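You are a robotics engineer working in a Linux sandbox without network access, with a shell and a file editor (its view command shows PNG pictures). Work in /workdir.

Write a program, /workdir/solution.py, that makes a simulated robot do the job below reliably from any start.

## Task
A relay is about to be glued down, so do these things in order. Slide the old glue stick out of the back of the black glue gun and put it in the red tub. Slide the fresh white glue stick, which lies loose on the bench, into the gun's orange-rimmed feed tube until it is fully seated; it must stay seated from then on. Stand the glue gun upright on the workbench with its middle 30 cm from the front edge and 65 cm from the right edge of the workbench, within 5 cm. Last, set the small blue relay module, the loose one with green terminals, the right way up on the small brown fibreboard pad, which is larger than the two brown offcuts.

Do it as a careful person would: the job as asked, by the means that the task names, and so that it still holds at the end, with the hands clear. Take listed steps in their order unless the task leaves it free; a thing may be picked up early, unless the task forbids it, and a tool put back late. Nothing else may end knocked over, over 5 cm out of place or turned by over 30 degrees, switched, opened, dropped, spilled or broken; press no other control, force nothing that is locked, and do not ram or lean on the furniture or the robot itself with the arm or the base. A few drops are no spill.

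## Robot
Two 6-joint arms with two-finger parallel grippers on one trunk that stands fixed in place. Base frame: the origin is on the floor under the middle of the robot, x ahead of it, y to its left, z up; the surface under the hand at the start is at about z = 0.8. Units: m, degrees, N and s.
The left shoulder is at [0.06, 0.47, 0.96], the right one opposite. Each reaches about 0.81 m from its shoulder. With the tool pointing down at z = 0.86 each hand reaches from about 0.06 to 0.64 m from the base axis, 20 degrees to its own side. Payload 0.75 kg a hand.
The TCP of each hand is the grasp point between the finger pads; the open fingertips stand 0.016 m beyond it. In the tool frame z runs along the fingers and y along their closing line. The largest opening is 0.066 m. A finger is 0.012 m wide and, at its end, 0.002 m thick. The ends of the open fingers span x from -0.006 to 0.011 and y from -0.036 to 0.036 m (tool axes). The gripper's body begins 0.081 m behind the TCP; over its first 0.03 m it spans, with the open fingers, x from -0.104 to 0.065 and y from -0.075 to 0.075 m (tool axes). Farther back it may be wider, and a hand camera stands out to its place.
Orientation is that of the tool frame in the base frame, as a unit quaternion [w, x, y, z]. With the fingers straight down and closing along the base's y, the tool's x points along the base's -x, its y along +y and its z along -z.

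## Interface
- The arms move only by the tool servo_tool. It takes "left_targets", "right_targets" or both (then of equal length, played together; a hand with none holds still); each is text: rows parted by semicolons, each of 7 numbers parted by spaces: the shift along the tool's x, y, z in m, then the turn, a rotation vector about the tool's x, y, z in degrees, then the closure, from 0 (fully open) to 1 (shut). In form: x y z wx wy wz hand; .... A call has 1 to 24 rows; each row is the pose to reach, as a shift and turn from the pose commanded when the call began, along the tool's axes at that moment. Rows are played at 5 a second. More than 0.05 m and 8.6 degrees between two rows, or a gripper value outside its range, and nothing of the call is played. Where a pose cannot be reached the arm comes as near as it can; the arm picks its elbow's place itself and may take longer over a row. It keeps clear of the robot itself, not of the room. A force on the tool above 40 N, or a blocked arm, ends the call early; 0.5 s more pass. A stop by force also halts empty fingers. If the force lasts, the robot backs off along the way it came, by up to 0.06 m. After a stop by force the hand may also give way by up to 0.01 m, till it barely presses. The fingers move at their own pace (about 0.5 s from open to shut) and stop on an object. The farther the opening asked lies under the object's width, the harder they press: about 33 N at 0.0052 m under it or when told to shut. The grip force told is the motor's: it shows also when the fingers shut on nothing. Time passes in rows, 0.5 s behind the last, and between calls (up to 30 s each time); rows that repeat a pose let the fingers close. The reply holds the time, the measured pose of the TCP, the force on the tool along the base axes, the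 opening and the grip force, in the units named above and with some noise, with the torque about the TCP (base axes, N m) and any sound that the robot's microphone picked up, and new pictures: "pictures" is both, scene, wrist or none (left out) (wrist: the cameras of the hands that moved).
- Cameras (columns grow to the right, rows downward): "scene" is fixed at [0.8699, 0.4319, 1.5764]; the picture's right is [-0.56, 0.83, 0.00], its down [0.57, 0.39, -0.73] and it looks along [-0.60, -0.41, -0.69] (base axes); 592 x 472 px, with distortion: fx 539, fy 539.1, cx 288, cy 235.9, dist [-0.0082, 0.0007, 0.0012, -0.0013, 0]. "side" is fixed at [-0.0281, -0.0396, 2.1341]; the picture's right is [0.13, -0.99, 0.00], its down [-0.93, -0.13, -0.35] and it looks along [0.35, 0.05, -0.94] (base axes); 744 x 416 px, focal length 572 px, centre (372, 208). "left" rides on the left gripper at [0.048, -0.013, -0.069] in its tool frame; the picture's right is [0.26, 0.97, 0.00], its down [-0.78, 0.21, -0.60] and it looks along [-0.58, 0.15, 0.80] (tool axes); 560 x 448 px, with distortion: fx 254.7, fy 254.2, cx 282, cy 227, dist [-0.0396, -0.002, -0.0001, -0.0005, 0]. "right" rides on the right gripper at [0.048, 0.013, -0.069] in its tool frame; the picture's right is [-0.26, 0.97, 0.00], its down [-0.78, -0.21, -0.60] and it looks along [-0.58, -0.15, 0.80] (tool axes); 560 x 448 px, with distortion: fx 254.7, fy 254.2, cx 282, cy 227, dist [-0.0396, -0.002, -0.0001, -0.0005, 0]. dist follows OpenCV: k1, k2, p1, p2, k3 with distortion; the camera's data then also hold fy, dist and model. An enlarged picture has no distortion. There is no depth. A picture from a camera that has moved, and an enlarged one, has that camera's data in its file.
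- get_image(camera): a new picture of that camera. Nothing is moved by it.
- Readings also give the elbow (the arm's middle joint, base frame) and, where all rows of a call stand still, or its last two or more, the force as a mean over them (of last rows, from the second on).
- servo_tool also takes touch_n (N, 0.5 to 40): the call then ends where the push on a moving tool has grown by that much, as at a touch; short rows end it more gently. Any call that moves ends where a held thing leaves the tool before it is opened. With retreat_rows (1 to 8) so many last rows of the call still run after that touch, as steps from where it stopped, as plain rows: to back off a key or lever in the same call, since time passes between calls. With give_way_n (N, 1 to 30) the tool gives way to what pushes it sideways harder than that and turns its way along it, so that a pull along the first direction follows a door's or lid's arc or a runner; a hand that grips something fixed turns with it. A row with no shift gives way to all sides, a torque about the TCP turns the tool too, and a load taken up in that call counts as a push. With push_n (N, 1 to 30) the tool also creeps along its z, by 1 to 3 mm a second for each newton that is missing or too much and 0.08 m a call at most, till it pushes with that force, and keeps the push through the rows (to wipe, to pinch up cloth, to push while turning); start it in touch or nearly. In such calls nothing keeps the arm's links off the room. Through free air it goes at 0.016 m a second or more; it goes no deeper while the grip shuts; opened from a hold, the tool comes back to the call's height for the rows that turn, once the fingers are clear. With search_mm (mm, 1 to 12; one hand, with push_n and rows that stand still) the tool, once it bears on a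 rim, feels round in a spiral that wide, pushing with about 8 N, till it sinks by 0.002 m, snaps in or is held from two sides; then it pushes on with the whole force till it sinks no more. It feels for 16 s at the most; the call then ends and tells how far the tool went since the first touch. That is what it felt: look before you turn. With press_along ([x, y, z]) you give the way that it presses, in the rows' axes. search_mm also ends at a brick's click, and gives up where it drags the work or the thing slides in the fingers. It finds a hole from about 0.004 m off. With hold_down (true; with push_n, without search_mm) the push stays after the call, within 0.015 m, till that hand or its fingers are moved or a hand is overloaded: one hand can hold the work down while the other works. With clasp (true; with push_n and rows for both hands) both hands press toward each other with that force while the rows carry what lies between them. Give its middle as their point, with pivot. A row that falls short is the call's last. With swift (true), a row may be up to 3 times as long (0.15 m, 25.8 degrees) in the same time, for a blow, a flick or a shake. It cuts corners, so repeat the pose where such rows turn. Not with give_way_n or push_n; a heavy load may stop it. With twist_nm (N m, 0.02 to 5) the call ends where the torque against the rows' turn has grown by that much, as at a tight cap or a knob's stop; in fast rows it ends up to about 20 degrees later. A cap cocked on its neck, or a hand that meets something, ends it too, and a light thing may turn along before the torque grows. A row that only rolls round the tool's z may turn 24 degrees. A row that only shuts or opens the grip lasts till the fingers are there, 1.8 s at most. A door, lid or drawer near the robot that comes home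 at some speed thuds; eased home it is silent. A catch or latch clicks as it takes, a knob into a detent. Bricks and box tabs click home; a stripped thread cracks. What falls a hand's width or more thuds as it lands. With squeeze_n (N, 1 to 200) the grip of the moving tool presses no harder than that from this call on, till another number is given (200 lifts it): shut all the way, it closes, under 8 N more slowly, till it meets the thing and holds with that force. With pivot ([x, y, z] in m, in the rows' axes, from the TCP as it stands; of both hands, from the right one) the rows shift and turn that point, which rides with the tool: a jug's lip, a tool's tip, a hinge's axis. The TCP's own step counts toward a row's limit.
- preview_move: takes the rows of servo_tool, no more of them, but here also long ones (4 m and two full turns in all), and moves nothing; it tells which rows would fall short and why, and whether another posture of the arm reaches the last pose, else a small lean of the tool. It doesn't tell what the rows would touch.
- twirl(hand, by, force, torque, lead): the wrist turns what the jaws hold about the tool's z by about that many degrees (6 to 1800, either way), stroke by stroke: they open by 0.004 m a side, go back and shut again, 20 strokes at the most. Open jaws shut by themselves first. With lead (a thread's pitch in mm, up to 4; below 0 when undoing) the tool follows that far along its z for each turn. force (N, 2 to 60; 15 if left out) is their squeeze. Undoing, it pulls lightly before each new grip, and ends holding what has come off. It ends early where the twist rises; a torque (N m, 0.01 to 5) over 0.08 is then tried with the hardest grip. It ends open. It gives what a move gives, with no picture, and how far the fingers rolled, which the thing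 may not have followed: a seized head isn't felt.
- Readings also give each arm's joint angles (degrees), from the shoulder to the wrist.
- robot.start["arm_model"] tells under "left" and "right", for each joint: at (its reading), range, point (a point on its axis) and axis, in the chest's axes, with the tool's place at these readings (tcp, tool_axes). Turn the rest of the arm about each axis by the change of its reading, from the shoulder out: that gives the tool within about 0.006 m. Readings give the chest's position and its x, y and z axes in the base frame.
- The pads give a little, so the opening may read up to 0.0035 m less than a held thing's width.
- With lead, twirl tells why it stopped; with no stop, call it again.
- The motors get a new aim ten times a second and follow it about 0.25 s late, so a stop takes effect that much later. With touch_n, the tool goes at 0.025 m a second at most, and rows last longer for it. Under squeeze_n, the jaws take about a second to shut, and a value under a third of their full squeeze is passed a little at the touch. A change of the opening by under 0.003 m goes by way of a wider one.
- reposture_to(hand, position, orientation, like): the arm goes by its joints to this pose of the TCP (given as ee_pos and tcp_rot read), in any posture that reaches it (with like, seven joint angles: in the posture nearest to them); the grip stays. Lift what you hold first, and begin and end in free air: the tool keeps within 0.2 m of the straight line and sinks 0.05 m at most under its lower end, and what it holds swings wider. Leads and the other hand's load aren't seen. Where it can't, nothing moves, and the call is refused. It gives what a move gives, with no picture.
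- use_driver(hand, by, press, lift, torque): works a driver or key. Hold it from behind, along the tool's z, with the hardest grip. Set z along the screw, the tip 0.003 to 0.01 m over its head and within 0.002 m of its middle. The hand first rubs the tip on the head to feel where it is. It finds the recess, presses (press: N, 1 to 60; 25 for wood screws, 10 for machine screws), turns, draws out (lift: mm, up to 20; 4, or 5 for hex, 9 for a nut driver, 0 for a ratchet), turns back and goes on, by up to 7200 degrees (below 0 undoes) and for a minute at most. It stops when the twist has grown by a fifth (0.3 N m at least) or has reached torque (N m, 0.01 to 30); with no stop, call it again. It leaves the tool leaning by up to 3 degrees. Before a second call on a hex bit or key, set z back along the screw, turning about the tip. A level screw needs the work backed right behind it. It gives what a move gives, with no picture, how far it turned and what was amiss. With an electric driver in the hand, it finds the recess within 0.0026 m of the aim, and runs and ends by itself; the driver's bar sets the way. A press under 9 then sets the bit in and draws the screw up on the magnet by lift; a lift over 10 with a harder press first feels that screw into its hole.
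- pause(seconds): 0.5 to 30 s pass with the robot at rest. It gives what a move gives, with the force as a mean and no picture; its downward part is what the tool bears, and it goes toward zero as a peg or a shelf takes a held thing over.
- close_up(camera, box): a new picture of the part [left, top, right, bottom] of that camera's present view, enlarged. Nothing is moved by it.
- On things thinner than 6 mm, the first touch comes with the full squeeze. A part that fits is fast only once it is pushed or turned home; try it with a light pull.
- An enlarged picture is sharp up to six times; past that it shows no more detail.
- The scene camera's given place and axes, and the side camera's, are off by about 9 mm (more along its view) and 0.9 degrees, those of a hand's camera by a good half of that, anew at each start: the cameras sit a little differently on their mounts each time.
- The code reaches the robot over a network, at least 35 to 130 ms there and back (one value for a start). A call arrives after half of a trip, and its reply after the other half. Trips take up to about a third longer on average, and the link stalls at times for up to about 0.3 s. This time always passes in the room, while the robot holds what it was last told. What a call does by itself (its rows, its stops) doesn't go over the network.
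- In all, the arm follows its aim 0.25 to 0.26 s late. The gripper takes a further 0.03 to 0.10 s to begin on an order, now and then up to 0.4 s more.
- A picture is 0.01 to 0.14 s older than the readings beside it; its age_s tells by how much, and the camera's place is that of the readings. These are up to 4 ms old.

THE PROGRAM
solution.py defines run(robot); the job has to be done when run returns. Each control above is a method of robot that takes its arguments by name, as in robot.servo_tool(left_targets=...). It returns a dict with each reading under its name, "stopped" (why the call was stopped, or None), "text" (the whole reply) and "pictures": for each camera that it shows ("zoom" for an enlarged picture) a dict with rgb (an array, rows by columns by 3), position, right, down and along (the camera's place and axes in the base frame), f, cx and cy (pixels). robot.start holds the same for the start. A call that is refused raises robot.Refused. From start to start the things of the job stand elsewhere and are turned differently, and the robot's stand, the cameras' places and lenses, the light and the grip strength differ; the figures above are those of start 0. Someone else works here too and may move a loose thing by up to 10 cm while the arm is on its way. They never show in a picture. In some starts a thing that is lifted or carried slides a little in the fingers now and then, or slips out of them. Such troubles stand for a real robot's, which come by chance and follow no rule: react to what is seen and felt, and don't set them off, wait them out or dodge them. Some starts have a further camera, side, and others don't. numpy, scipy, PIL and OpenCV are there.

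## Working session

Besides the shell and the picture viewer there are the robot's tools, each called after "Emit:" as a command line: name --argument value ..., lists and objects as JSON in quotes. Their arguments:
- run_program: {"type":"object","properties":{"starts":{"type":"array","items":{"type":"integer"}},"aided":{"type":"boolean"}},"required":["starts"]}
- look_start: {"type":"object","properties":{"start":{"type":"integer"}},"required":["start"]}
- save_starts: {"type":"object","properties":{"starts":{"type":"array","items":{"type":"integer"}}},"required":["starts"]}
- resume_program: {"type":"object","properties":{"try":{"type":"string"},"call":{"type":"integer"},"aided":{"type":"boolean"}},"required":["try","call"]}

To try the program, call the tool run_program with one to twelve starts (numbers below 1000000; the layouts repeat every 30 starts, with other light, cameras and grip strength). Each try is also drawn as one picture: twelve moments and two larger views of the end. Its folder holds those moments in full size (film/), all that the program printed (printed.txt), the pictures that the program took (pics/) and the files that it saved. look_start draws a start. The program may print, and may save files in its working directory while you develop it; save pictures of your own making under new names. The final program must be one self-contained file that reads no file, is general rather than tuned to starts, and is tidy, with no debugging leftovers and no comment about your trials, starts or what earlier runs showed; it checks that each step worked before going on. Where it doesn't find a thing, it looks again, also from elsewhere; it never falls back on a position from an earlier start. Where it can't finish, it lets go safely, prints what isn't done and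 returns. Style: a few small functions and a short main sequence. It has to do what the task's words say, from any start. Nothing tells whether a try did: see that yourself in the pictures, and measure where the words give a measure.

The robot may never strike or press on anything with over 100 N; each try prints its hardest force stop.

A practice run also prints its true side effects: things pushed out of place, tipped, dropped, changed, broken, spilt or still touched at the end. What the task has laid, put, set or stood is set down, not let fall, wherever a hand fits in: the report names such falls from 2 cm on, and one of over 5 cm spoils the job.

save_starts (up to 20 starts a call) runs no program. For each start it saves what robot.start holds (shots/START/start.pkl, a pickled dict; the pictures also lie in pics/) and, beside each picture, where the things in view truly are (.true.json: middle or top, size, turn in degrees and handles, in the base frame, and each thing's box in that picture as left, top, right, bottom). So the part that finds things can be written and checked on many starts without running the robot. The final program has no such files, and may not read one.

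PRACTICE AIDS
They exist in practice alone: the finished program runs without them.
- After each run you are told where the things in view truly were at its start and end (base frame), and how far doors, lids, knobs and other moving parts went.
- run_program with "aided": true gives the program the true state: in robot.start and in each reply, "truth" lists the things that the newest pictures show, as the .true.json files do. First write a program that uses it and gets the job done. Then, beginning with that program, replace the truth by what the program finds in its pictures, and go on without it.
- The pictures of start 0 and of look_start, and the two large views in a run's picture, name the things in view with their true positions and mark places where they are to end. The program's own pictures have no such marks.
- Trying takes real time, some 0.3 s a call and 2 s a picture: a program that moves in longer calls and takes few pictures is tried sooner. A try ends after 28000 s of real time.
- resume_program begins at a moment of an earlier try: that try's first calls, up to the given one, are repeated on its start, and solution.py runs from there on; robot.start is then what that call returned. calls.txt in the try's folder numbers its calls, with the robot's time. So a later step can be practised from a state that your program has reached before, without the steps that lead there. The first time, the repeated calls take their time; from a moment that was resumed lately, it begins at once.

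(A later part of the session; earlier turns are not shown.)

```bash
cd /workdir; cat > dev/arm0.py <<'E'
import cv2
import numpy as np
from scipy.optimize import least_squares
from scipy.spatial.transform import Rotation

BENCH = 0.8
UP = np.array([0.0, 0.0, 1.0])
JOINTS = [0, 1, 3, 4, 5, 6]
FRICTION = np.radians([0.15, 1.0, 0.65, 0.3, 0.35, 0.25])
SAG = np.radians([0, -0.5, 0.1, 0, -0.2, 0])


class Trouble(Exception):
    """A step did not work."""


def unit(v):
    return v / np.linalg.norm(v, axis=-1, keepdims=True)


def turn(rotvec):
    return Rotation.from_rotvec(rotvec).as_matrix()


def rotvec(matrix):
    return Rotation.from_matrix(matrix).as_rotvec()


def heading(yaw, dip=0.0):
    yaw, dip = np.radians([yaw, dip])
    return np.array([np.cos(yaw) * np.cos(dip), np.sin(yaw) * np.cos(dip), -np.sin(dip)])


def leaning(yaw, lean):
    return np.column_stack([heading(yaw, 180 - lean), heading(yaw + 90), heading(yaw, 90 - lean)])


class Arm:
    def __init__(self, robot, side):
        self.robot, self.side = robot, side
        model = robot.start["arm_model"][side]
        chest = np.array(robot.start["chest position"])
        self.zero = np.radians(model["at"])[JOINTS]
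        self.limits = np.radians(model["range"])[JOINTS].T
        self.points = np.array(model["point"])[JOINTS] + chest
        self.axes = unit(np.array(model["axis"])[JOINTS])
        self.tool = np.array(model["tcp"]) + chest, turn(rotvec(np.transpose(model["tool_axes"])))
        self.offsets = np.zeros(6)
        self.closure = 0.0
        self.read(robot.start)
        self.order = self.zero.copy()
        self.lags = np.array([SAG - FRICTION, SAG + FRICTION])

    def forward(self, q):
        rot, shift, axes, points = np.eye(3), np.zeros(3), [], []
        for axis, point, step in zip(self.axes, self.points, turn(self.axes * (q - self.zero)[:, None])):
            axes.append(rot @ axis)
            points.append(rot @ point + shift)
            shift, rot = shift + rot @ (point - step @ point), rot @ step
        place = rot @ self.tool[0] + shift
        return place, rot @ self.tool[1], np.hstack([np.cross(axes, place - points), axes]).T

    def inverse(self, place, rot, q):
        for _ in range(40):
            here, now, jacobian = self.forward(q)
            miss = np.r_[place - here, rotvec(rot @ now.T)]
            if np.abs(miss).max() < 1e-5:
                return q
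            step = np.linalg.solve(jacobian.T @ jacobian + 1e-6 * np.eye(6), jacobian.T @ miss)
            q = np.clip(q + step / max(1, np.abs(step).max() / 0.3), *self.limits)
        return None

    def read(self, reply):
        self.reply = reply
        self.width = reply[self.side + "_width"]
        q = np.radians(reply[self.side + "_joint angles"])[JOINTS]
        place, _, jacobian = self.forward(q)
        self.q = q + np.linalg.pinv(jacobian[:3], 0.05) @ (reply[self.side + "_ee_pos"] - place)
        self.place, self.rot, _ = self.forward(self.q + self.offsets)

    def play(self, orders, **options):
        for first in range(0, len(orders), 24):
            part = orders[first:first + 24]
            origin, axes, _ = self.forward(self.order)
            rows = [[*(place - origin) @ axes, *np.degrees(rotvec(axes.T @ rot)), self.closure]
                    for place, rot, _ in map(self.forward, part)]
            text = ";".join(" ".join(f"{v:.6f}" for v in row) for row in rows)
            self.read(self.robot.servo_tool(**{self.side + "_targets": text}, **options))
            self.order = part[-1]
            if self.reply["stopped"]:
                self.order = self.q.copy()
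                return False
        return True

    def pace(self, a, b, speed):
        (p, r, _), (p2, r2, _) = self.forward(a), self.forward(b)
        return int(max(np.linalg.norm(p2 - p) / (0.2 * speed), np.linalg.norm(rotvec(r.T @ r2)) / 0.14)) + 1

    def swing(self, place, rot):
        goal = self.inverse(place, rot, self.q + self.offsets)
        if goal is None:
            print('unreachable', place); return
        goal = goal - self.offsets + self.lags.mean(0)
        way = np.linspace(self.order, goal, 9)
        n = 8 * max(self.pace(a, b, 0.2 / 8) for a, b in zip(way, way[1:]))
        n = max(n // 8, int(np.abs(goal - self.order).sum() / 0.2), int(np.abs(goal - self.order)[3:].sum() / 0.12)) + 1
        return self.play(list(np.linspace(self.order, goal, n + 1)[1:]) + [goal] * 2)

    def glide(self, place, rot=None, speed=0.03, hold=2, soft=0.1):
        twist = rotvec((self.rot if rot is None else rot) @ self.rot.T)
        n = int(max(np.linalg.norm(place - self.place), 0.2 * np.linalg.norm(twist)) / (0.2 * speed)) + 1
        path = [self.q + self.offsets]
        for t in np.linspace(0, 1, n + 1)[1:]:
            path.append(self.inverse(self.place + t * (place - self.place), turn(t * twist) @ self.rot, path[-1]))
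        path = np.array(path) - self.offsets
        push = np.clip(np.diff(path, axis=0) * min(n, 3) / np.radians(soft), -1, 1)
        middle, half = self.lags.mean(0), np.ptp(self.lags, axis=0) / 2
        orders = list(path + middle + half * np.vstack([push[:1], push]))
        return self.play(orders + orders[-1:] * hold + [path[-1] + middle])

    def feel_friction(self):
        home, middle = self.q.copy(), self.lags.mean(0)
        signs = np.array([1, 1, -1, 1, 1, 1])
        seen = []
        for way in (-1, 1):
            goal = home + middle + way * signs * (1.5 * FRICTION + np.radians(0.5))
            self.play(list(np.linspace(self.order, goal, 5)[1:]) + [goal])
            seen.append(self.order - self.q)
        self.lags = np.sort(seen, axis=0)
E
cat > dev/spy.py <<'E'

import pickle as _pk
class Spy:
    def __init__(s, robot):
        s._r = robot; s.log = [('start', {}, robot.start)]; s.start = robot.start; s.Refused = robot.Refused
    def __getattr__(s, name):
        def f(**k):
            o = getattr(s._r, name)(**k); s.log.append((name, k, o)); return o
        return f
    def save(s):
        _pk.dump(s.log, open('log.pkl', 'wb'))
np.set_printoptions(suppress=True, linewidth=200, precision=2)
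_run = run
def run(robot):
    spy = Spy(robot)
    try: _run(spy)
    finally: spy.save()
E
cat > dev/e4.py <<'E'

def run(robot):
    arms = {h: Arm(robot, h) for h in ('left', 'right')}
    for h, s in (('left', 1), ('right', -1)):
        arms[h].swing(np.array([0.33, s * 0.33, 1.05]), leaning(-s * 25, 10))
    for h, s in (('left', 1), ('right', -1)):
        a = arms[h]
        robot.get_image(camera=h)
        for x, y, z, yaw, lean, roll in [(0.35, .15, 1.05, -45, 0, 0), (0.42, 0.05, 1.02, 0, 15, -20), (0.45, 0.1, 1.0, -80, 20, 20), (0.5, 0.05, 1.0, -45, 40, 0),
                                   (0.5, 0.22, 1.05, -30, 10, 0), (0.35, 0.2, 0.98, 30, 5, 0), (0.33, 0.12, 1.0, -110, 0, 0), (0.35, 0.1, 0.92, -45, 0, 0), (0.33, 0.15, 0.92, 0, 30, 0), (0.36, 0.08, 0.9, -90, 25, 0)]:
            R = turn(heading(s * yaw) * np.radians(roll * s)) @ leaning(s * yaw, lean)
            a.swing(np.array([x, s * y, z]), R)
            print(h, np.degrees(a.q).round(0), 'lag', np.degrees(a.order - a.q), a.reply['stopped'], round(np.linalg.norm(a.reply[h + '_wrist_force'])))
            robot.get_image(camera=h)
        P = np.array([0.48, s * 0.03, 0.96]); R = leaning(-s * 45, 51)
        a.swing(P, R)
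        for i in range(2):
            a.feel_friction(); print('lags', np.degrees(a.lags).round(2).tolist())
        rng = np.random.default_rng(0)
        for size in (0.01, 0.003, 0.003, 0.001, 0.001):
            P = P + size * unit(rng.normal(size=3)); e = []
            for i in range(3):
                a.glide(P, R); e.append(((a.place - P) @ R * 1000).round(1).tolist())
            print(size, e, np.degrees(rotvec(a.rot @ R.T)))
        a.swing(np.array([0.33, s * 0.33, 1.05]), leaning(-s * 25, 10))
    robot.get_image(camera='scene')
    print(robot.preview_move(left_targets='0.5 0 0.5 0 0 0 0')['text'])
E
cat dev/arm0.py dev/e4.py dev/spy.py > solution.py
```

```text
(no output)
```

Emit:
run_program --starts '[27,0,9]' --aided true

```text
start 27: the program ran to its end; ended at 167 s after 90 calls; force stops 0; side effects: none; picture: runs/006_start27/film.png
truly, at the start (base frame, m): hot glue stick middle [0.621, 0.046, 0.904], turned 113.0 degrees; spent cell tub middle [0.36, -0.257, 0.82], turned 0.0 degrees; hot glue stick middle [0.373, -0.121, 0.804], turned 89.0 degrees; glue gun feed tube top [0.608, 0.075, 0.866], turned -96.0 degrees; glue gun middle [0.619, 0.051, 0.86], turned 113.0 degrees; workbench middle [0.67, 0.16, 0.4], turned -90.0 degrees; relay module middle [0.284, -0.153, 0.808], turned -95.0 degrees; fibreboard mounting pad middle [0.362, 0.041, 0.803], turned -78.0 degrees; fan test button middle [0.538, 0.198, 0.825], slid to -0.0 (shut 0.0, open 0.002); test button middle [0.566, -0.289, 0.823], slid to -0.0 (shut 0.0, open 0.002); cell tester middle [0.58, -0.26, 0.815], turned -90.0 degrees; speed dial middle [0.538, 0.255, 0.829], turned to 0.0 degrees (shut 0.0, open 240.0); tester bay spring middle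 [0.605, -0.292, 0.822], slid to -0.0016 (shut -0.002, open 0.001); glue gun trigger middle [0.618, 0.052, 0.839], turned to -0.0 degrees (shut 0.0, open 16.0); red motor wire middle [0.607, 0.193, 0.838]; charge switch middle [0.538, 0.305, 0.824], turned to -12.0 degrees (shut -12.0, open 12.0)
truly, at the end (base frame, m): hot glue stick middle [0.621, 0.046, 0.904], turned 113.0 degrees; spent cell tub middle [0.36, -0.257, 0.82], turned 0.0 degrees; hot glue stick middle [0.373, -0.121, 0.804], turned 89.0 degrees; glue gun feed tube top [0.608, 0.075, 0.866], turned -96.0 degrees; glue gun middle [0.619, 0.051, 0.86], turned 113.0 degrees; workbench middle [0.67, 0.16, 0.4], turned -90.0 degrees; relay module middle [0.284, -0.153, 0.808], turned -95.0 degrees; fibreboard mounting pad middle [0.362, 0.041, 0.803], turned -78.0 degrees; cap middle [0.365, -0.55, 0.929], turned -90.0 degrees; bottle of rinse water middle [0.365, -0.55, 0.868], turned -90.0 degrees; load switch middle [0.538, 0.35, 0.824], turned to -12.0 degrees (shut -12.0, open 12.0); charge switch middle [0.538, 0.305, 0.824], turned to -12.0 degrees (shut -12.0, open 12.0); speed dial middle [0.538, 0.255, 0.829], turned to 0.0 degrees (shut 0.0, open 240.0); test button middle [0.566, -0.289, 0.823], slid to -0.0 (shut 0.0, open 0.002); fan test button middle [0.538, 0.198, 0.825], slid to -0.0 (shut 0.0, open 0.002); cell tester middle [0.58, -0.26, 0.815], turned -90.0 degrees
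truly, parts that move: fan test button slides from 0 (shut) to 2 (open) mm: -0 at the start, -0 to -0 on the way, -0 at the end; test button slides from 0 (shut) to 2 (open) mm: -0 at the start, -0 to -0 on the way, -0 at the end; speed dial turns from 0 (shut) to 240 (open) degrees: 0 at the start, 0 to 0 on the way, 0 at the end; tester bay spring slides from -2 (shut) to 1 (open) mm: -1.6 at the start, -1.6 to -1.6 on the way, -1.6 at the end; glue gun trigger turns from 0 (shut) to 16 (open) degrees: -0 at the start, -0 to -0 on the way, -0 at the end; charge switch turns from -12 (shut) to 12 (open) degrees: -12 at the start, -12 to -12 on the way, -12 at the end; load switch turns from -12 (shut) to 12 (open) degrees: -12 at the start, -12 to -12 on the way, -12 at the end; back holder bay spring slides from -2 (shut) to 1 (open) mm: -0.1 at the start, -0.1 to -0.1 on the way, -0.1 at the end
  16.  79.  -0.  84. -57.] lag [ 0.18  0.72 -0.38 -0.03  0.08 -0.18] None 19
left [52. 24. 81.  0. 73.  7.] lag [-0.03  0.75  0.11 -0.21  0.19  0.27] None 7
left [ 62.  10. 112. -35.  50.  83.] lag [ 0.24 -1.32  0.43 -0.49 -0.19  0.42] None 16
left [ 46.  20.  97.  24.  47. -59.] lag [ 0.02  0.59 -0.26 -0.37 -0.34  0.08] None 15
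lags [[-0.05, -1.79, -0.5, -0.85, -0.53, 0.08], [0.21, 0.7, 0.56, -0.45, 0.01, 0.53]]
lags [[-0.01, -1.89, -0.66, -1.1, -0.36, 0.88], [0.25, 0.72, 0.44, -0.71, 0.16, 1.02]]
0.01 [[-2.8, -1.1, -1.9], [0.5, -0.2, 0.3], [-1.2, -0.7, 0.2]] [-0.43 -0.08  0.14]
0.003 [[0.2, -0.5, -0.2], [-0.2, -1.1, -0.1], [-0.4, -0.4, -0.2]] [-0.28  0.16  0.27]
0.003 [[0.4, -0.6, 0.1], [-0.7, -1.1, 0.3], [-0.2, -0.3, -0.1]] [-0.18  0.16  0.02]
0.001 [[1.1, -0.4, 0.6], [-1.9, -0.9, -0.2], [1.3, -0.7, 0.2]] [-0.16  0.26 -0.02]
0.001 [[-0.8, -0.5, 0.3], [0.3, 0.4, 0.1], [-0.6, 0.7, -0.2]] [-0.11 -0.06  0.34]
right [48. 13. 73. -0. 92.  3.] lag [ 0.09  0.58 -0.32  0.1   0.11 -0.23] None 21
right [49. 21. 70.  2. 63. 51.] lag [ 0.29  0.48 -0.18 -0.15 -0.56  0.26] None 20
right [ 45.  19.  82.  -5.  53. -37.] lag [ 0.02 -1.5   0.1  -0.02 -0.1  -0.1 ] None 20
right [43. 25. 74.  2. 40. -3.] lag [-0.03  0.4  -0.42 -0.22 -0.11  0.28] None 8
right [30. 24. 61.  1. 86. -1.] lag [-0.02 -1.55 -0.8  -0.62  0.61  0.23] None 8
right [45.  9. 95. -5. 75. 76.] lag [ 0.18 -1.32  0.41 -0.14 -0.21  0.43] None 18
right [ 52.  16.  80.  -0.  84. -57.] lag [ 0.11  0.66 -0.54  0.19  0.09 -0.38] None 18
right [52. 25. 81. -0. 74.  7.] lag [-0.1   0.31  0.43  0.11 -0.36 -0.14] None 5
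right [ 62.   9. 112. -35.  50.  83.] lag [-0.01 -1.08  0.13  0.11 -0.08 -0.21] None 17
right [ 46.  20.  97.  24.  47. -59.] lag [ 0.01  0.69 -0.58  0.04 -0.09  0.17] None 16
lags [[-0.1, -1.74, -0.4, -0.16, -0.4, 0.07], [0.17, 0.66, 0.4, 0.15, -0.32, 0.13]]
lags [[-0.15, -1.74, -0.47, 0.04, -0.26, -0.37], [0.09, 0.58, 0.42, 0.44, -0.03, 0.18]]
0.01 [[0.4, 0.3, 0.9], [0.3, -0.4, 0.8], [-0.1, -0.2, 0.6]] [0.21 0.15 0.11]
0.003 [[0.1, -0.6, 1.0], [-0.1, 0.1, 1.1], [0.7, 1.0, -0.1]] [0.11 0.29 0.22]
0.003 [[1.0, 0.2, 1.0], [-0.3, 0.0, -0.0], [-0.2, -0.1, -0.1]] [ 0.12  0.29 -0.08]
0.001 [[-1.1, -0.9, 0.5], [-0.0, -0.7, -0.4], [0.7, -0.9, -0.5]] [-0.13  0.51 -0.27]
0.001 [[-0.6, -0.5, -0.5], [0.4, 0.3, 0.1], [0.1, 0.2, -0.1]] [0.02 0.13 0.14]
left hand would fall short: row 1 (row 1: the arm would meet the robot's body; short by 0.457 m and 0.0 degrees; no clear posture reaches the last pose from here)

start 0: the program ran to its end; ended at 167 s after 90 calls; force stops 0; side effects: none; picture: runs/006_start0/film.png
truly, at the start (base frame, m): hot glue stick middle [0.621, 0.146, 0.904], turned 113.0 degrees; spent cell tub middle [0.355, -0.232, 0.82], turned 10.0 degrees; hot glue stick middle [0.468, 0.108, 0.804], turned -130.0 degrees; glue gun feed tube top [0.608, 0.175, 0.866], turned -96.0 degrees; glue gun middle [0.619, 0.151, 0.86], turned 113.0 degrees; workbench middle [0.67, 0.26, 0.4], turned -90.0 degrees; relay module middle [0.27, -0.076, 0.808], turned 162.0 degrees; fibreboard mounting pad middle [0.345, 0.289, 0.803], turned -96.0 degrees; fan test button middle [0.538, 0.298, 0.825], slid to -0.0 (shut 0.0, open 0.002); test button middle [0.566, -0.189, 0.823], slid to -0.0 (shut 0.0, open 0.002); cell tester middle [0.579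, -0.16, 0.815], turned -90.0 degrees; speed dial middle [0.538, 0.355, 0.829], turned to 0.0 degrees (shut 0.0, open 240.0); glue gun trigger middle [0.618, 0.152, 0.839], turned to -0.0 degrees (shut 0.0, open 16.0); cap middle [0.365, -0.45, 0.929], turned -90.0 degrees; tester bay spring middle [0.605, -0.192, 0.822], slid to -0.0016 (shut -0.002, open 0.001); red motor wire middle [0.608, 0.293, 0.838]
truly, at the end (base frame, m): hot glue stick middle [0.621, 0.146, 0.904], turned 113.0 degrees; spent cell tub middle [0.355, -0.232, 0.82], turned 10.0 degrees; hot glue stick middle [0.468, 0.108, 0.804], turned -130.0 degrees; glue gun feed tube top [0.608, 0.175, 0.866], turned -96.0 degrees; glue gun middle [0.619, 0.151, 0.86], turned 113.0 degrees; workbench middle [0.67, 0.26, 0.4], turned -90.0 degrees; relay module middle [0.27, -0.076, 0.808], turned 162.0 degrees; fibreboard mounting pad middle [0.345, 0.289, 0.803], turned -96.0 degrees; cap middle [0.365, -0.45, 0.929], turned -90.0 degrees; bottle of rinse water middle [0.365, -0.45, 0.868], turned -90.0 degrees; flux cleaning toothbrush middle [0.275, -0.5, 0.808], turned -82.0 degrees; speed dial middle [0.538, 0.355, 0.829], turned to 0.0 degrees (shut 0.0, open 240.0); lab beaker middle [0.38, -0.555, 0.847], turned -90.0 degrees; fan test button middle [0.538, 0.298, 0.825], slid to -0.0 (shut 0.0, open 0.002); charge switch middle [0.538, 0.405, 0.824], turned to -12.0 degrees (shut -12.0, open 12.0); load switch middle [0.538, 0.45, 0.824], turned to -12.0 degrees (shut -12.0, open 12.0)
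truly, parts that move: fan test button slides from 0 (shut) to 2 (open) mm: -0 at the start, -0 to -0 on the way, -0 at the end; test button slides from 0 (shut) to 2 (open) mm: -0 at the start, -0 to -0 on the way, -0 at the end; speed dial turns from 0 (shut) to 240 (open) degrees: 0 at the start, 0 to 0 on the way, 0 at the end; glue gun trigger turns from 0 (shut) to 16 (open) degrees: -0 at the start, -0 to -0 on the way, -0 at the end; tester bay spring slides from -2 (shut) to 1 (open) mm: -1.6 at the start, -1.6 to -1.6 on the way, -1.6 at the end; charge switch turns from -12 (shut) to 12 (open) degrees: -12 at the start, -12 to -12 on the way, -12 at the end; load switch turns from -12 (shut) to 12 (open) degrees: -12 at the start, -12 to -12 on the way, -12 at the end
  80.   0.  84. -58.] lag [ 0.13  0.52 -0.29 -0.05  0.11  0.02] None 14
left [52. 24. 81. -0. 74.  7.] lag [-0.2   0.54  0.48  0.1  -0.45  0.26] None 7
left [ 62.  10. 112. -35.  50.  83.] lag [ 0.22 -1.43  0.41 -0.21 -0.26  0.13] None 16
left [ 46.  20.  97.  23.  47. -58.] lag [-0.21  0.67 -0.41  0.49 -0.16 -0.36] None 15
lags [[-0.13, -1.83, -0.56, -0.85, -0.76, 0.43], [0.29, 0.68, 0.42, -0.84, -0.08, 0.87]]
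lags [[-0.14, -1.93, -0.38, -0.3, -0.66, -0.17], [0.14, 0.56, 0.47, 0.4, -0.1, 0.07]]
0.01 [[1.0, 0.3, 0.3], [0.6, 1.0, -0.1], [-1.1, 0.1, -0.2]] [-0.36 -0.11  0.16]
0.003 [[0.1, -0.3, -0.0], [0.0, 0.1, -0.1], [0.1, 0.0, -0.1]] [ 0.18  0.03 -0.1 ]
0.003 [[1.6, -0.5, -0.3], [0.2, -1.0, -0.3], [-0.6, -0.8, -0.2]] [-0.18 -0.04 -0.29]
0.001 [[-0.2, 0.2, -0.0], [-0.2, -0.1, -0.0], [0.5, 0.5, 0.0]] [0.06 0.14 0.07]
0.001 [[1.4, -0.8, 0.2], [-1.2, -0.6, 0.1], [2.4, 0.6, 0.4]] [0.1  0.19 0.29]
right [48. 13. 74.  0. 92.  3.] lag [ 0.29  0.89 -0.52 -0.32  0.14  0.18] None 21
right [49. 21. 71.  2. 63. 51.] lag [ 0.32  0.66 -0.42 -0.38 -0.58  0.48] None 21
right [ 45.  19.  81.  -4.  53. -37.] lag [ 0.1  -1.54  0.38 -0.85 -0.35  0.22] None 22
right [43. 25. 74.  2. 41. -3.] lag [ 0.05  0.51 -0.21 -0.83 -0.77  0.7 ] None 21
right [29. 24. 61.  1. 86. -1.] lag [ 0.38 -1.62 -0.8  -0.93  0.4   0.45] None 11
right [45.  9. 95. -5. 75. 76.] lag [ 0.27 -1.26  0.39 -0.38 -0.26  0.27] None 19
right [ 52.  16.  80.   0.  84. -57.] lag [ 0.05  0.77 -0.52 -0.05  0.34 -0.37] None 20
right [52. 24. 81.  0. 74.  7.] lag [ 0.02  0.74  0.45 -0.2  -0.3   0.27] None 9
right [ 62.  10. 112. -35.  50.  83.] lag [ 0.12 -1.14  0.37 -0.21 -0.16  0.14] None 18
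right [ 46.  20.  97.  24.  47. -58.] lag [-0.09  0.8  -0.58 -0.08 -0.22 -0.12] None 16
lags [[-0.16, -1.65, -0.64, -0.45, -0.12, 0.23], [0.22, 0.7, 0.19, -0.35, 0.03, 0.57]]
lags [[-0.16, -1.75, -0.66, -1.25, -0.35, 0.23], [0.25, 0.6, 0.37, -0.56, 0.4, 1.47]]
0.01 [[0.8, -1.6, -0.5], [0.1, 0.2, -0.7], [-0.0, 0.1, -0.7]] [ 0.03  0.22 -0.08]
0.003 [[-1.3, -1.3, -0.9], [-0.1, 0.0, -0.7], [-0.4, 0.9, -0.6]] [0.23 0.2  0.07]
0.003 [[-0.1, 0.9, -0.4], [-0.7, -0.7, -0.5], [1.7, -0.1, -0.1]] [-0.36  0.09  0.13]
0.001 [[-1.2, 0.5, -0.2], [0.7, -0.6, -0.2], [0.3, -0.2, -0.2]] [-0.08  0.14 -0.04]
0.001 [[0.5, 0.3, 0.2], [-0.9, -0.2, -0.3], [2.3, -0.2, 0.2]] [-0.36  0.23 -0.1 ]
left hand would fall short: row 1 (row 1: the arm would meet the robot's body; short by 0.457 m and 0.0 degrees; no clear posture reaches the last pose from here)

start 9: the program ran to its end; ended at 168 s after 90 calls; force stops 0; side effects: none; picture: runs/006_start9/film.png
truly, at the start (base frame, m): hot glue stick middle [0.671, 0.096, 0.904], turned 113.0 degrees; spent cell tub middle [0.469, -0.211, 0.82], turned 104.0 degrees; hot glue stick middle [0.393, 0.071, 0.804], turned 179.0 degrees; glue gun feed tube top [0.658, 0.125, 0.866], turned -96.0 degrees; glue gun middle [0.669, 0.101, 0.86], turned 113.0 degrees; workbench middle [0.72, 0.21, 0.4], turned -90.0 degrees; relay module middle [0.314, -0.061, 0.808], turned 65.0 degrees; fibreboard mounting pad middle [0.409, 0.143, 0.803], turned -111.0 degrees; test button middle [0.616, -0.239, 0.823], slid to -0.0 (shut 0.0, open 0.002); fan test button middle [0.588, 0.248, 0.825], slid to -0.0 (shut 0.0, open 0.002); cell tester middle [0.63, -0.21, 0.815], turned -90.0 degrees; speed dial middle [0.588, 0.305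, 0.829], turned to 0.0 degrees (shut 0.0, open 240.0); cap middle [0.415, -0.5, 0.929], turned -90.0 degrees; tester bay spring middle [0.655, -0.242, 0.822], slid to -0.0016 (shut -0.002, open 0.001); charge switch middle [0.588, 0.355, 0.824], turned to -12.0 degrees (shut -12.0, open 12.0); red motor wire middle [0.657, 0.243, 0.838]
truly, at the end (base frame, m): hot glue stick middle [0.671, 0.096, 0.904], turned 113.0 degrees; spent cell tub middle [0.469, -0.211, 0.82], turned 104.0 degrees; hot glue stick middle [0.393, 0.071, 0.804], turned 179.0 degrees; glue gun feed tube top [0.658, 0.125, 0.866], turned -96.0 degrees; glue gun middle [0.669, 0.101, 0.86], turned 113.0 degrees; workbench middle [0.72, 0.21, 0.4], turned -90.0 degrees; relay module middle [0.314, -0.061, 0.808], turned 65.0 degrees; fibreboard mounting pad middle [0.409, 0.143, 0.803], turned -111.0 degrees; cap middle [0.415, -0.5, 0.929], turned -90.0 degrees; bottle of rinse water middle [0.415, -0.5, 0.868], turned -90.0 degrees; flux cleaning toothbrush middle [0.325, -0.55, 0.808], turned -82.0 degrees; speed dial middle [0.588, 0.305, 0.829], turned to 0.0 degrees (shut 0.0, open 240.0); charge switch middle [0.588, 0.355, 0.824], turned to -12.0 degrees (shut -12.0, open 12.0); load switch middle [0.588, 0.4, 0.824], turned to -12.0 degrees (shut -12.0, open 12.0); lab beaker middle [0.43, -0.605, 0.847], turned -90.0 degrees; test button middle [0.616, -0.239, 0.823], slid to -0.0 (shut 0.0, open 0.002)
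truly, parts that move: test button slides from 0 (shut) to 2 (open) mm: -0 at the start, -0 to -0 on the way, -0 at the end; fan test button slides from 0 (shut) to 2 (open) mm: -0 at the start, -0 to -0 on the way, -0 at the end; speed dial turns from 0 (shut) to 240 (open) degrees: 0 at the start, 0 to 0 on the way, 0 at the end; tester bay spring slides from -2 (shut) to 1 (open) mm: -1.6 at the start, -1.6 to -1.6 on the way, -1.6 at the end; charge switch turns from -12 (shut) to 12 (open) degrees: -12 at the start, -12 to -12 on the way, -12 at the end; load switch turns from -12 (shut) to 12 (open) degrees: -12 at the start, -12 to -12 on the way, -12 at the end; glue gun trigger turns from 0 (shut) to 16 (open) degrees: -0 at the start, -0 to -0 on the way, -0 at the end; centre holder bay spring slides from -2 (shut) to 1 (open) mm: -0.1 at the start, -0.1 to -0.1 on the way, -0.1 at the end
 52.  16.  80.  -0.  84. -58.] lag [ 0.36  0.57 -0.5  -0.03  0.07  0.02] None 17
left [52. 25. 80.  0. 74.  7.] lag [-0.07  0.13  0.8  -0.08 -0.39  0.26] None 4
left [ 62.  10. 112. -35.  50.  83.] lag [ 0.18 -1.28  0.45 -0.09 -0.22  0.08] None 17
left [ 46.  20.  97.  24.  47. -58.] lag [-0.07  0.63 -0.43  0.23 -0.16 -0.22] None 15
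lags [[-0.32, -1.83, -0.45, -1.15, -0.56, -1.28], [0.23, 0.29, 0.62, 1.05, 0.24, 1.28]]
lags [[-0.22, -1.92, -0.71, 0.2, -0.69, -0.27], [0.21, 0.57, 0.75, 0.3, 0.36, -0.13]]
0.01 [[-3.3, 1.8, -2.0], [0.4, -0.0, -0.0], [0.0, 0.4, -0.1]] [-0.02  0.22  0.32]
0.003 [[0.6, -1.5, 0.7], [-0.0, 0.1, -0.7], [0.7, -0.5, 0.8]] [-0.1   0.18  0.09]
0.003 [[-1.0, 0.9, -0.6], [2.5, -0.2, 0.3], [-2.1, 0.3, -0.6]] [-0.04 -0.06 -0.08]
0.001 [[-0.0, -1.9, -0.1], [-1.7, 0.0, -0.1], [0.2, -0.6, -0.1]] [-0.02  0.16  0.02]
0.001 [[3.1, -1.1, 0.8], [-1.0, -0.9, -0.1], [0.5, 0.2, -0.1]] [0.02 0.28 0.11]
right [48. 13. 74.  0. 92.  3.] lag [ 0.14  0.88 -0.62 -0.09  0.32  0.05] None 18
right [49. 22. 70.  2. 63. 51.] lag [ 0.1   0.45 -0.1  -0.06 -0.48  0.05] None 17
right [ 45.  19.  81.  -4.  53. -37.] lag [ 0.21 -1.81  0.59 -0.62 -0.39  0.38] None 19
right [43. 25. 75.  2. 40. -3.] lag [-0.16  0.78 -1.04 -0.01  0.26  0.16] None 16
right [29. 25. 60.  1. 86. -1.] lag [ 0.08 -1.77 -0.04 -0.62  0.04  0.32] None 8
right [45.  8. 96. -5. 75. 76.] lag [ 0.2  -1.09  0.22 -0.14  0.01  0.23] None 14
right [ 52.  16.  79.  -0.  84. -58.] lag [ 0.15  0.55 -0.09  0.06  0.08 -0.2 ] None 17
right [52. 24. 81. -0. 74.  7.] lag [-0.07  0.79  0.22  0.01 -0.39  0.25] None 6
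right [ 62.   9. 112. -35.  50.  83.] lag [ 0.22 -1.06  0.35 -0.19 -0.38  0.39] None 15
right [ 46.  19.  98.  24.  47. -58.] lag [-0.24  1.03 -0.81  0.16  0.04 -0.36] None 13
lags [[-0.17, -1.62, -0.48, -0.75, -0.52, -0.17], [0.29, 0.52, 0.5, -0.35, 0.22, 0.78]]
lags [[-0.29, -1.82, 0.31, -0.6, -0.57, -0.97], [0.34, 0.27, 0.34, 0.8, -0.25, 0.88]]
0.01 [[0.6, -1.1, -0.2], [1.7, 0.8, -0.1], [2.1, -1.2, 0.0]] [ 0.03  0.08 -0.04]
0.003 [[0.9, -0.7, 0.4], [0.8, 2.7, 0.1], [2.1, -1.5, 0.2]] [-0.11  0.26 -0.24]
0.003 [[0.1, 1.2, -0.9], [0.3, 0.4, -0.8], [0.7, 1.2, -0.6]] [0.04 0.09 0.1 ]
0.001 [[-0.5, -0.0, -0.1], [1.3, 1.0, 0.2], [2.7, -0.2, 0.4]] [-0.06  0.31 -0.21]
0.001 [[1.7, 1.2, 0.5], [2.0, -0.4, 0.3], [3.3, 0.5, 0.4]] [-0.09  0.44 -0.  ]
left hand would fall short: row 1 (row 1: the arm would meet the robot's body; short by 0.458 m and 0.0 degrees; no clear posture reaches the last pose from here)
```

```bash
cd /workdir; sed -n '22,34p' runs/006_start9/calls.txt | tr '\n' ';'; cat > dev/ana3.py <<'E'
import pickle,sys,types
from arm0 import *
np.set_printoptions(suppress=True,linewidth=200,precision=2,formatter={'float':lambda v:f'{v:5.2f}'})
L=pickle.load(open(sys.argv[1]+'/log.pkl','rb')); h=sys.argv[2]
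a=Arm(types.SimpleNamespace(start=L[0][2]),h); pc,Rc=a.tool; qp=a.q; i=0
for name,k,o in L:
    if h+'_targets' not in k or name!='servo_tool': continue
    rows=[np.array(r.split(),float) for r in k[h+'_targets'].split(';')]
    a.read(o); qs=[]
    for row in rows[-2:]:
        p=pc+Rc@row[:3]; R=Rc@turn(np.radians(row[3:6])); qs.append(a.inverse(p,R,a.q))
    pc,Rc=p,R; i+=1
    if i>15: print(len(rows),'dq',np.degrees(a.q-qp),'lagpush',np.degrees(qs[0]-a.q),'lagend',np.degrees(qs[-1]-a.q))
    qp=a.q
E
python3 dev/ana3.py runs/006_start9 right | head -22
```

```text
22 46.6 s servo_tool;23 48.8 s servo_tool;24 48.8 s get_image;25 53.6 s servo_tool;26 55.1 s servo_tool;27 56.7 s servo_tool;28 58.2 s servo_tool;29 59.8 s servo_tool;30 62.0 s servo_tool;31 63.5 s servo_tool;32 65.1 s servo_tool;33 66.6 s servo_tool;34 68.2 s servo_tool;5 dq [-0.37 -0.72  1.15 -2.30 -0.93  0.40] lagpush [-0.29 -1.82  0.34  0.80 -0.25 -0.98] lagend [-0.29 -1.82  0.34  0.80 -0.25 -0.98]
5 dq [ 0.82  1.91 -2.93  3.29  2.37 -0.10] lagpush [ 0.34  0.27  0.31 -0.60 -0.57  0.87] lagend [ 0.34  0.27  0.31 -0.60 -0.57  0.87]
8 dq [-1.44 -2.03  2.04 -0.19 -1.37 -3.20] lagpush [-0.08 -1.71 -0.02 -1.71 -0.11  0.12] lagend [ 0.23 -0.67 -0.03 -1.01  0.06  1.05]
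5 dq [ 0.30 -0.00  0.12 -1.30  0.06  1.50] lagpush [ 0.25  0.38 -0.16 -0.41  0.16  0.47] lagend [-0.07 -0.67 -0.15  0.29 -0.00 -0.45]
5 dq [-0.24  0.00  0.01  0.60  0.06 -0.80] lagpush [-0.11  0.37 -0.17  0.39  0.10 -0.58] lagend [ 0.17 -0.67 -0.16 -0.31 -0.06  0.35]
5 dq [-0.24 -0.27  0.06  1.00  0.03 -0.90] lagpush [-0.15 -1.83  0.04  0.11  0.17 -0.54] lagend [ 0.16 -0.78  0.05 -0.58  0.00  0.39]
5 dq [ 0.35 -0.04 -0.01 -0.30  0.05  0.40] lagpush [ 0.12 -0.76  0.05 -0.98  0.12  0.91] lagend [-0.19 -0.74  0.06 -0.29 -0.05 -0.01]
5 dq [-0.35  0.01 -0.00 -0.40  0.40  0.20] lagpush [-0.15 -0.40  0.05 -0.59 -0.28  0.15] lagend [ 0.16 -0.75  0.06  0.11 -0.44 -0.21]
5 dq [ 0.17  0.41 -0.69  0.40 -0.09 -0.20] lagpush [ 0.16  0.46  0.06  0.59 -0.12 -1.15] lagend [-0.07 -0.59  0.07 -0.10 -0.24 -0.23]
5 dq [-0.13  0.01  0.01  0.60  0.01 -1.00] lagpush [-0.24  0.45  0.04 -1.40 -0.09 -0.15] lagend [ 0.06 -0.60  0.05 -0.70 -0.25  0.77]
5 dq [ 0.13  0.04 -0.02 -0.60  0.08  0.70] lagpush [ 0.04  0.41  0.07 -0.80 -0.17  1.00] lagend [-0.07 -0.64  0.08 -0.10 -0.33  0.07]
5 dq [-0.01 -0.03 -0.04 -0.80 -0.01  1.00] lagpush [-0.18 -1.10  0.39 -0.13 -0.44  0.15] lagend [-0.02 -0.77  0.39  0.57 -0.42 -0.77]
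5 dq [ 0.01 -0.02  0.29  1.00 -0.15 -1.50] lagpush [-0.15 -0.73  0.10  0.26 -0.27 -0.20] lagend [-0.02 -0.75  0.10 -0.44 -0.26  0.73]
5 dq [-0.05 -0.00  0.14 -0.70  0.07  1.20] lagpush [-0.11 -0.52 -0.05 -0.44 -0.17  0.45] lagend [ 0.03 -0.75 -0.04  0.26 -0.33 -0.47]
5 dq [ 0.19 -0.05  0.18 -0.10 -0.36 -0.40] lagpush [ 0.16 -1.43  0.00 -0.34 -0.22 -0.73] lagend [-0.09 -0.78  0.01  0.13 -0.11  0.20]
5 dq [-0.14 -0.03  0.03 -0.00  0.07  0.60] lagpush [-0.26 -0.84 -0.03  0.39 -0.02  0.52] lagend [ 0.06 -0.75 -0.02  0.14 -0.19 -0.41]
5 dq [ 0.03 -0.01  0.09  0.60  0.20 -0.70] lagpush [ 0.14 -0.47 -0.12 -0.19 -0.22 -0.63] lagend [ 0.03 -0.74 -0.11 -0.47 -0.38  0.29]
15 dq [-18.17 -40.96 21.82  2.77 58.80 -0.80] lagpush [-0.33 -0.43 -0.46 -0.36  0.97 -0.13] lagend [-0.33 -0.43 -0.46 -0.36  0.97 -0.13]
```

```bash
cd /workdir; cat > dev/ana4.py <<'E'
import pickle,sys,types,itertools,time
from arm0 import *
np.set_printoptions(suppress=True,linewidth=200,precision=2,formatter={'float':lambda v:f'{v:5.2f}'})
L=pickle.load(open(sys.argv[1]+'/log.pkl','rb'))
def rays(c,uv):
    K=np.array([[c['f'],0,c['cx']],[0,c.get('fy',c['f']),c['cy']],[0,0,1]])
    return unit(np.c_[cv2.undistortPoints(np.float64(uv).reshape(-1,1,2),K,np.array(c.get('dist',np.zeros(5))))[:,0],np.ones(len(uv))])
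sift=cv2.SIFT_create(contrastThreshold=0.02,enable_precise_upscale=True)
for h in('left','right'):
    a=Arm(types.SimpleNamespace(start=L[0][2]),h); V=[]
    for name,k,o in L:
        if h in o.get('pictures',{}):
            c=o['pictures'][h]; a.read(o)
            kp,de=sift.detectAndCompute(cv2.cvtColor(c['rgb'],cv2.COLOR_RGB2GRAY),None); uv=np.array([k.pt for k in kp])
            Rc=np.column_stack([c['right'],c['down'],c['along']])
            J=a.forward(a.q)[2]
            V.append(dict(q=a.q,uv=uv,r=rays(c,uv),de=de,mp=(c['position']-a.place)@a.rot,mR=a.rot.T@Rc,J=J,R=a.rot))
    mp=np.mean([v['mp'] for v in V],0); mR=turn(rotvec(np.mean([v['mR'] for v in V],0)))
    I,Jx,A,B=[],[],[],[]
    for i,j in itertools.combinations(range(len(V)),2):
        m=[x for x,y in cv2.BFMatcher().knnMatch(V[i]['de'],V[j]['de'],2) if x.distance<0.7*y.distance]
        for x in m:
            if np.linalg.norm(V[i]['uv'][x.queryIdx]-V[j]['uv'][x.trainIdx])>5:
                I.append(i);Jx.append(j);A.append(V[i]['r'][x.queryIdx]);B.append(V[j]['r'][x.trainIdx])
    I,Jx,A,B=map(np.array,(I,Jx,A,B))
    def grav(v):
        J=v['J']; return np.array([(J[:3,j]+np.cross(J[3:,j],v['R']@[-0.01,0,-0.12]))[2] for j in range(6)])
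    G=np.array([grav(v) for v in V]); G=G-G.mean(0)
    def cams(x):
        P,R=[],[]
        for i,v in enumerate(V):
            d=x[:6].copy()
            if len(x)>=18: d+=x[12:18]*G[i]/np.array([1,.5,.35,.08,.08,.02])
            if len(x)>18: d+=x[18+6*i:24+6*i]
            p,r,_=a.forward(v['q']+d); P.append(p+r@(mp+x[6:9])); R.append(r@turn(x[9:12])@mR)
        return np.array(P),np.array(R)
    def epi(x):
        P,R=cams(x); u=np.einsum('nij,nj->ni',R[I],A); w=np.einsum('nij,nj->ni',R[Jx],B); t=unit(P[Jx]-P[I])
        return np.sum(t*np.cross(u,w),1)/np.sqrt(np.sum(np.cross(t,u)**2+np.cross(t,w)**2,1))*255
    x=np.zeros(12)
    for n in(12,18,18+6*len(V)):
        sig=np.r_[np.radians([.7,.7,1,3,3,3]),[.004]*3,np.radians([.4]*3),np.radians([2]*6),np.tile(np.radians([.1,.1,.1,.3,.3,.3]),len(V))][:n]
        x=np.r_[x,np.zeros(n-len(x))]
        for s in((10,3,1,0.5) if n==12 else (1,0.5)):
            def f(x):
                e=epi(x); return np.r_[e/np.sqrt(e*e+s*s),x/sig]
            x=least_squares(f,x,x_scale=sig,max_nfev=15).x
        e=epi(x); ok=np.abs(e)<3
        print(h,n,len(e),ok.sum(),'med',np.median(np.abs(e[ok])).round(3),'off',np.degrees(x[:6]),'mount',x[6:9]*1000,np.degrees(x[9:12]),'flex',np.degrees(x[12:18]))
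    print('  per-view',np.degrees(x[18:].reshape(-1,6)).std(0),'matches',[int((ok&((I==i)|(Jx==i))).sum()) for i in range(len(V))])
    if len(sys.argv)>2:
        for i,v in enumerate(V): print('   ',np.degrees(v['q']).round(0).astype(int),np.degrees(x[18+6*i:24+6*i]),grav(v))
E
for s in 27 0; do python3 dev/ana4.py runs/006_start$s; done; python3 dev/ana4.py runs/006_start9 v
```

```text
Traceback (most recent call last):
  File "/workdir/dev/ana4.py", line 13, in <module>
    c=o['pictures'][h]; a.read(o)
                        ~~~~~~^^^
  File "/workdir/dev/arm0.py", line 75, in read
    self.width = reply[self.side + "_width"]
                 ~~~~~^^^^^^^^^^^^^^^^^^^^^^
KeyError: 'left_width'
Traceback (most recent call last):
  File "/workdir/dev/ana4.py", line 13, in <module>
    c=o['pictures'][h]; a.read(o)
                        ~~~~~~^^^
  File "/workdir/dev/arm0.py", line 75, in read
    self.width = reply[self.side + "_width"]
                 ~~~~~^^^^^^^^^^^^^^^^^^^^^^
KeyError: 'left_width'
Traceback (most recent call last):
  File "/workdir/dev/ana4.py", line 13, in <module>
    c=o['pictures'][h]; a.read(o)
                        ~~~~~~^^^
  File "/workdir/dev/arm0.py", line 75, in read
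    self.width = reply[self.side + "_width"]
                 ~~~~~^^^^^^^^^^^^^^^^^^^^^^
KeyError: 'left_width'
```

```bash
cd /workdir; python3 - <<'E'
s=open('dev/ana4.py').read()
s=s.replace("c=o['pictures'][h]; a.read(o)","""c=o['pictures'][h]
            Rc=turn(rotvec(np.column_stack([c['right'],c['down'],c['along']])))
            if name=='start': mp0=(c['position']-a.tool[0])@a.tool[1]; mR0=a.tool[1].T@Rc
            a.rot=Rc@mR0.T; a.place=c['position']-a.rot@mp0; a.q=a.inverse(a.place,a.rot,a.q)""")
s=s.replace("        if h in o.get('pictures',{}):","        if h+'_width' in o: a.read(o)\n        if h in o.get('pictures',{}):")
open('dev/ana4.py','w').write(s)
E
export OMP_NUM_THREADS=1; for s in 27 0; do python3 dev/ana4.py runs/006_start$s; done; python3 dev/ana4.py runs/006_start9 v
```

```text
left 12 2778 1231 med 0.241 off [ 0.00 -0.18 -0.28 -0.26 -1.27 -1.70] mount [-0.69 -5.76  1.58] [-0.65 -0.40  0.08] flex []
left 18 2778 1231 med 0.236 off [-0.00 -0.08 -0.26 -0.26 -1.35 -1.70] mount [-0.97 -5.65  1.79] [-0.63 -0.38  0.08] flex [-0.00  0.01 -0.68 -0.11  0.17  0.13]
left 90 2778 1230 med 0.219 off [-0.00 -0.32  0.04 -0.40 -1.44 -1.67] mount [-0.77 -5.61  1.80] [-0.58 -0.34  0.08] flex [-0.00 -0.26 -0.33 -0.26  0.20  0.10]
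  per-view [ 0.02  0.02  0.01  0.04  0.05  0.05] matches [270, 150, 417, 291, 303, 327, 194, 127, 79, 218, 54, 30]
right 12 2741 1395 med 0.243 off [-0.00 -0.03  0.24 -5.42 -0.59 -0.62] mount [-2.06  1.65  2.17] [-0.54 -0.19 -0.03] flex []
right 18 2741 1396 med 0.24 off [ 0.00  0.04  0.24 -5.43 -0.61 -0.62] mount [-2.11  1.64  1.83] [-0.55 -0.19 -0.03] flex [ 0.00 -0.00 -0.36 -0.12  0.17 -0.07]
right 90 2741 1395 med 0.211 off [ 0.00 -0.08  0.39 -5.40 -0.57 -0.49] mount [-1.08  1.77  1.35] [-0.46 -0.25 -0.03] flex [ 0.00  0.08 -0.07  0.14  0.08 -0.25]
  per-view [ 0.02  0.02  0.02  0.07  0.07  0.05] matches [258, 215, 420, 339, 353, 348, 233, 119, 122, 206, 116, 61]
left 12 2290 1231 med 0.258 off [ 0.00  0.26  0.20  0.27 -0.99 -3.14] mount [ 0.50  3.54 -0.10] [ 0.37  0.01  0.03] flex []
left 18 2290 1231 med 0.26 off [ 0.00  0.17  0.29  0.28 -1.03 -3.17] mount [ 0.57  3.83  1.00] [ 0.40  0.02  0.02] flex [ 0.00 -0.02 -0.02 -0.00 -0.10 -0.14]
left 90 2290 1233 med 0.245 off [ 0.00 -0.21  0.15  0.29 -0.77 -3.19] mount [ 0.55  3.98  0.80] [ 0.34  0.09  0.02] flex [ 0.00 -0.28 -0.02  0.14 -0.03  0.10]
  per-view [ 0.02  0.03  0.02  0.04  0.04  0.04] matches [261, 211, 418, 288, 221, 240, 285, 152, 49, 208, 96, 37]
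right 12 2729 1234 med 0.291 off [ 0.00 -0.30 -0.12 -3.00 -0.09 -1.93] mount [ 2.16  2.04 -10.71] [-0.24 -0.01 -0.05] flex []
right 18 2729 1237 med 0.286 off [-0.00  0.08 -0.01 -2.99 -0.34 -1.91] mount [ 1.32  2.14 -7.92] [-0.25  0.06 -0.05] flex [ 0.00 -0.01 -0.42 -0.55 -0.23  0.35]
right 90 2729 1238 med 0.193 off [ 0.00  0.13 -0.23 -2.90 -0.06 -1.96] mount [ 2.42  2.38 -9.11] [-0.18 -0.01 -0.05] flex [ 0.00  0.04  0.04 -0.06 -0.26  0.02]
  per-view [ 0.01  0.05  0.01  0.04  0.07  0.03] matches [245, 166, 318, 369, 326, 351, 210, 69, 92, 185, 96, 49]
left 12 2403 1083 med 0.276 off [ 0.00  0.15  0.00  0.10 -1.74  1.63] mount [ 1.45 -4.12 -9.48] [ 0.07  0.01  0.00] flex []
left 18 2403 1080 med 0.248 off [ 0.00  0.19 -0.13  0.08 -1.67  1.55] mount [ 2.33 -2.66 -8.72] [ 0.18 -0.10 -0.01] flex [-0.00  0.20  0.55  0.07 -0.27  0.02]
left 90 2403 1082 med 0.229 off [ 0.00 -0.04  0.03  0.30 -1.79  1.54] mount [ 2.03 -2.64 -7.53] [ 0.24 -0.05 -0.01] flex [ 0.00  0.31 -0.03  0.29 -0.33 -0.16]
  per-view [ 0.02  0.02  0.01  0.07  0.07  0.09] matches [225, 168, 366, 205, 234, 283, 220, 103, 62, 204, 68, 26]
    [50  6 79  0 96 50] [ 0.04  0.01  0.03 -0.08 -0.01  0.07] [-0.00 -0.39 -0.30 -0.01 -0.01  0.00]
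    [ 28 -17 110   0  77   3] [ 0.02 -0.00 -0.02  0.06  0.03  0.09] [ 0.00 -0.29 -0.32 -0.00 -0.02 -0.00]
    [48 13 74  0 92  3] [-0.02 -0.00 -0.01 -0.03  0.01 -0.01] [-0.00 -0.44 -0.31 -0.00 -0.01  0.00]
    [49 22 70  1 63 51] [-0.00 -0.04 -0.00 -0.03  0.11 -0.02] [ 0.00 -0.51 -0.34 -0.01 -0.04 -0.00]
    [ 45  19  82  -5  52 -36] [ 0.01 -0.01 -0.00  0.03 -0.04 -0.03] [ 0.00 -0.49 -0.34  0.00 -0.04  0.00]
    [43 25 75  2 40 -3] [ 0.01  0.02  0.01  0.04 -0.06 -0.03] [ 0.00 -0.53 -0.36  0.00 -0.06 -0.00]
    [30 24 60  0 86  0] [-0.01  0.01  0.00  0.05  0.11  0.04] [ 0.00 -0.50 -0.32  0.00 -0.02 -0.00]
    [45  9 95 -5 75 76] [-0.03  0.00  0.02 -0.04 -0.04  0.02] [ 0.00 -0.40 -0.30 -0.02 -0.00  0.00]
    [ 52  16  80   0  84 -58] [-0.03 -0.04 -0.01 -0.15  0.09 -0.22] [ 0.00 -0.44 -0.31  0.01 -0.01  0.00]
    [52 25 81  0 74  7] [-0.01  0.04 -0.02  0.01 -0.10 -0.07] [-0.00 -0.48 -0.30 -0.00 -0.01 -0.00]
    [ 62  10 112 -35  50  83] [ 0.03  0.01 -0.00  0.06 -0.09  0.04] [ 0.00 -0.39 -0.28 -0.04 -0.01  0.00]
    [ 46  20  97  24  47 -58] [ 0.01 -0.01  0.00  0.09 -0.04  0.14] [ 0.00 -0.46 -0.30  0.03 -0.02  0.00]
right 12 2665 1235 med 0.2 off [ 0.00  0.10 -0.18  1.08 -0.68  4.12] mount [-5.60 -1.19 -1.47] [-0.02  0.24  0.07] flex []
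right 18 2665 1239 med 0.195 off [ 0.00  0.01 -0.13  1.08 -0.69  4.12] mount [-5.62 -1.20 -2.02] [-0.02  0.25  0.07] flex [-0.00 -0.03 -0.54  0.09  0.23 -0.02]
right 90 2665 1240 med 0.18 off [ 0.00 -0.11  0.02  0.99 -0.64  4.10] mount [-5.24 -1.15 -1.51] [-0.03  0.18  0.07] flex [ 0.00 -0.10 -0.32 -0.18  0.21 -0.01]
  per-view [ 0.02  0.03  0.01  0.03  0.05  0.04] matches [259, 199, 363, 368, 281, 339, 227, 53, 92, 177, 55, 67]
    [52 16 70  0 94 52] [-0.00 -0.01 -0.01  0.04  0.01  0.00] [ 0.00 -0.45 -0.30 -0.01 -0.01  0.00]
    [ 27 -17 110   0  76   3] [-0.00  0.00  0.01 -0.02 -0.05 -0.02] [ 0.00 -0.29 -0.32 -0.00 -0.02 -0.00]
    [48 13 74  0 92  3] [ 0.00 -0.00 -0.01  0.03  0.02  0.01] [ 0.00 -0.44 -0.31 -0.00 -0.01 -0.00]
    [49 22 70  1 63 51] [ 0.04  0.03  0.02 -0.00 -0.07  0.03] [ 0.00 -0.51 -0.34 -0.01 -0.04 -0.00]
    [ 45  19  81  -4  53 -37] [ 0.01 -0.08 -0.03  0.02  0.12  0.04] [ 0.00 -0.49 -0.34  0.00 -0.04  0.00]
    [44 25 75  2 40 -3] [-0.01  0.01  0.01 -0.00 -0.02  0.07] [ 0.00 -0.53 -0.36  0.00 -0.06 -0.00]
    [29 24 60  1 86 -1] [-0.00 -0.00 -0.00 -0.01 -0.04 -0.00] [ 0.00 -0.50 -0.32  0.00 -0.02 -0.00]
    [45  8 96 -5 75 76] [-0.04  0.02  0.01 -0.08 -0.02 -0.01] [ 0.00 -0.40 -0.30 -0.02 -0.00  0.00]
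    [ 52  16  79   0  84 -57] [-0.02 -0.03  0.00  0.06  0.02 -0.04] [ 0.00 -0.44 -0.31  0.01 -0.01  0.00]
    [52 24 81  0 74  7] [ 0.02  0.03  0.01 -0.01 -0.01  0.02] [ 0.00 -0.48 -0.30 -0.00 -0.01 -0.00]
    [ 62   9 112 -35  50  83] [-0.00 -0.01  0.01  0.02  0.04 -0.09] [ 0.00 -0.39 -0.28 -0.04 -0.01  0.00]
    [ 46  19  98  24  46 -58] [-0.00  0.04 -0.01 -0.04 -0.02  0.03] [ 0.00 -0.45 -0.30  0.03 -0.02  0.00]
```

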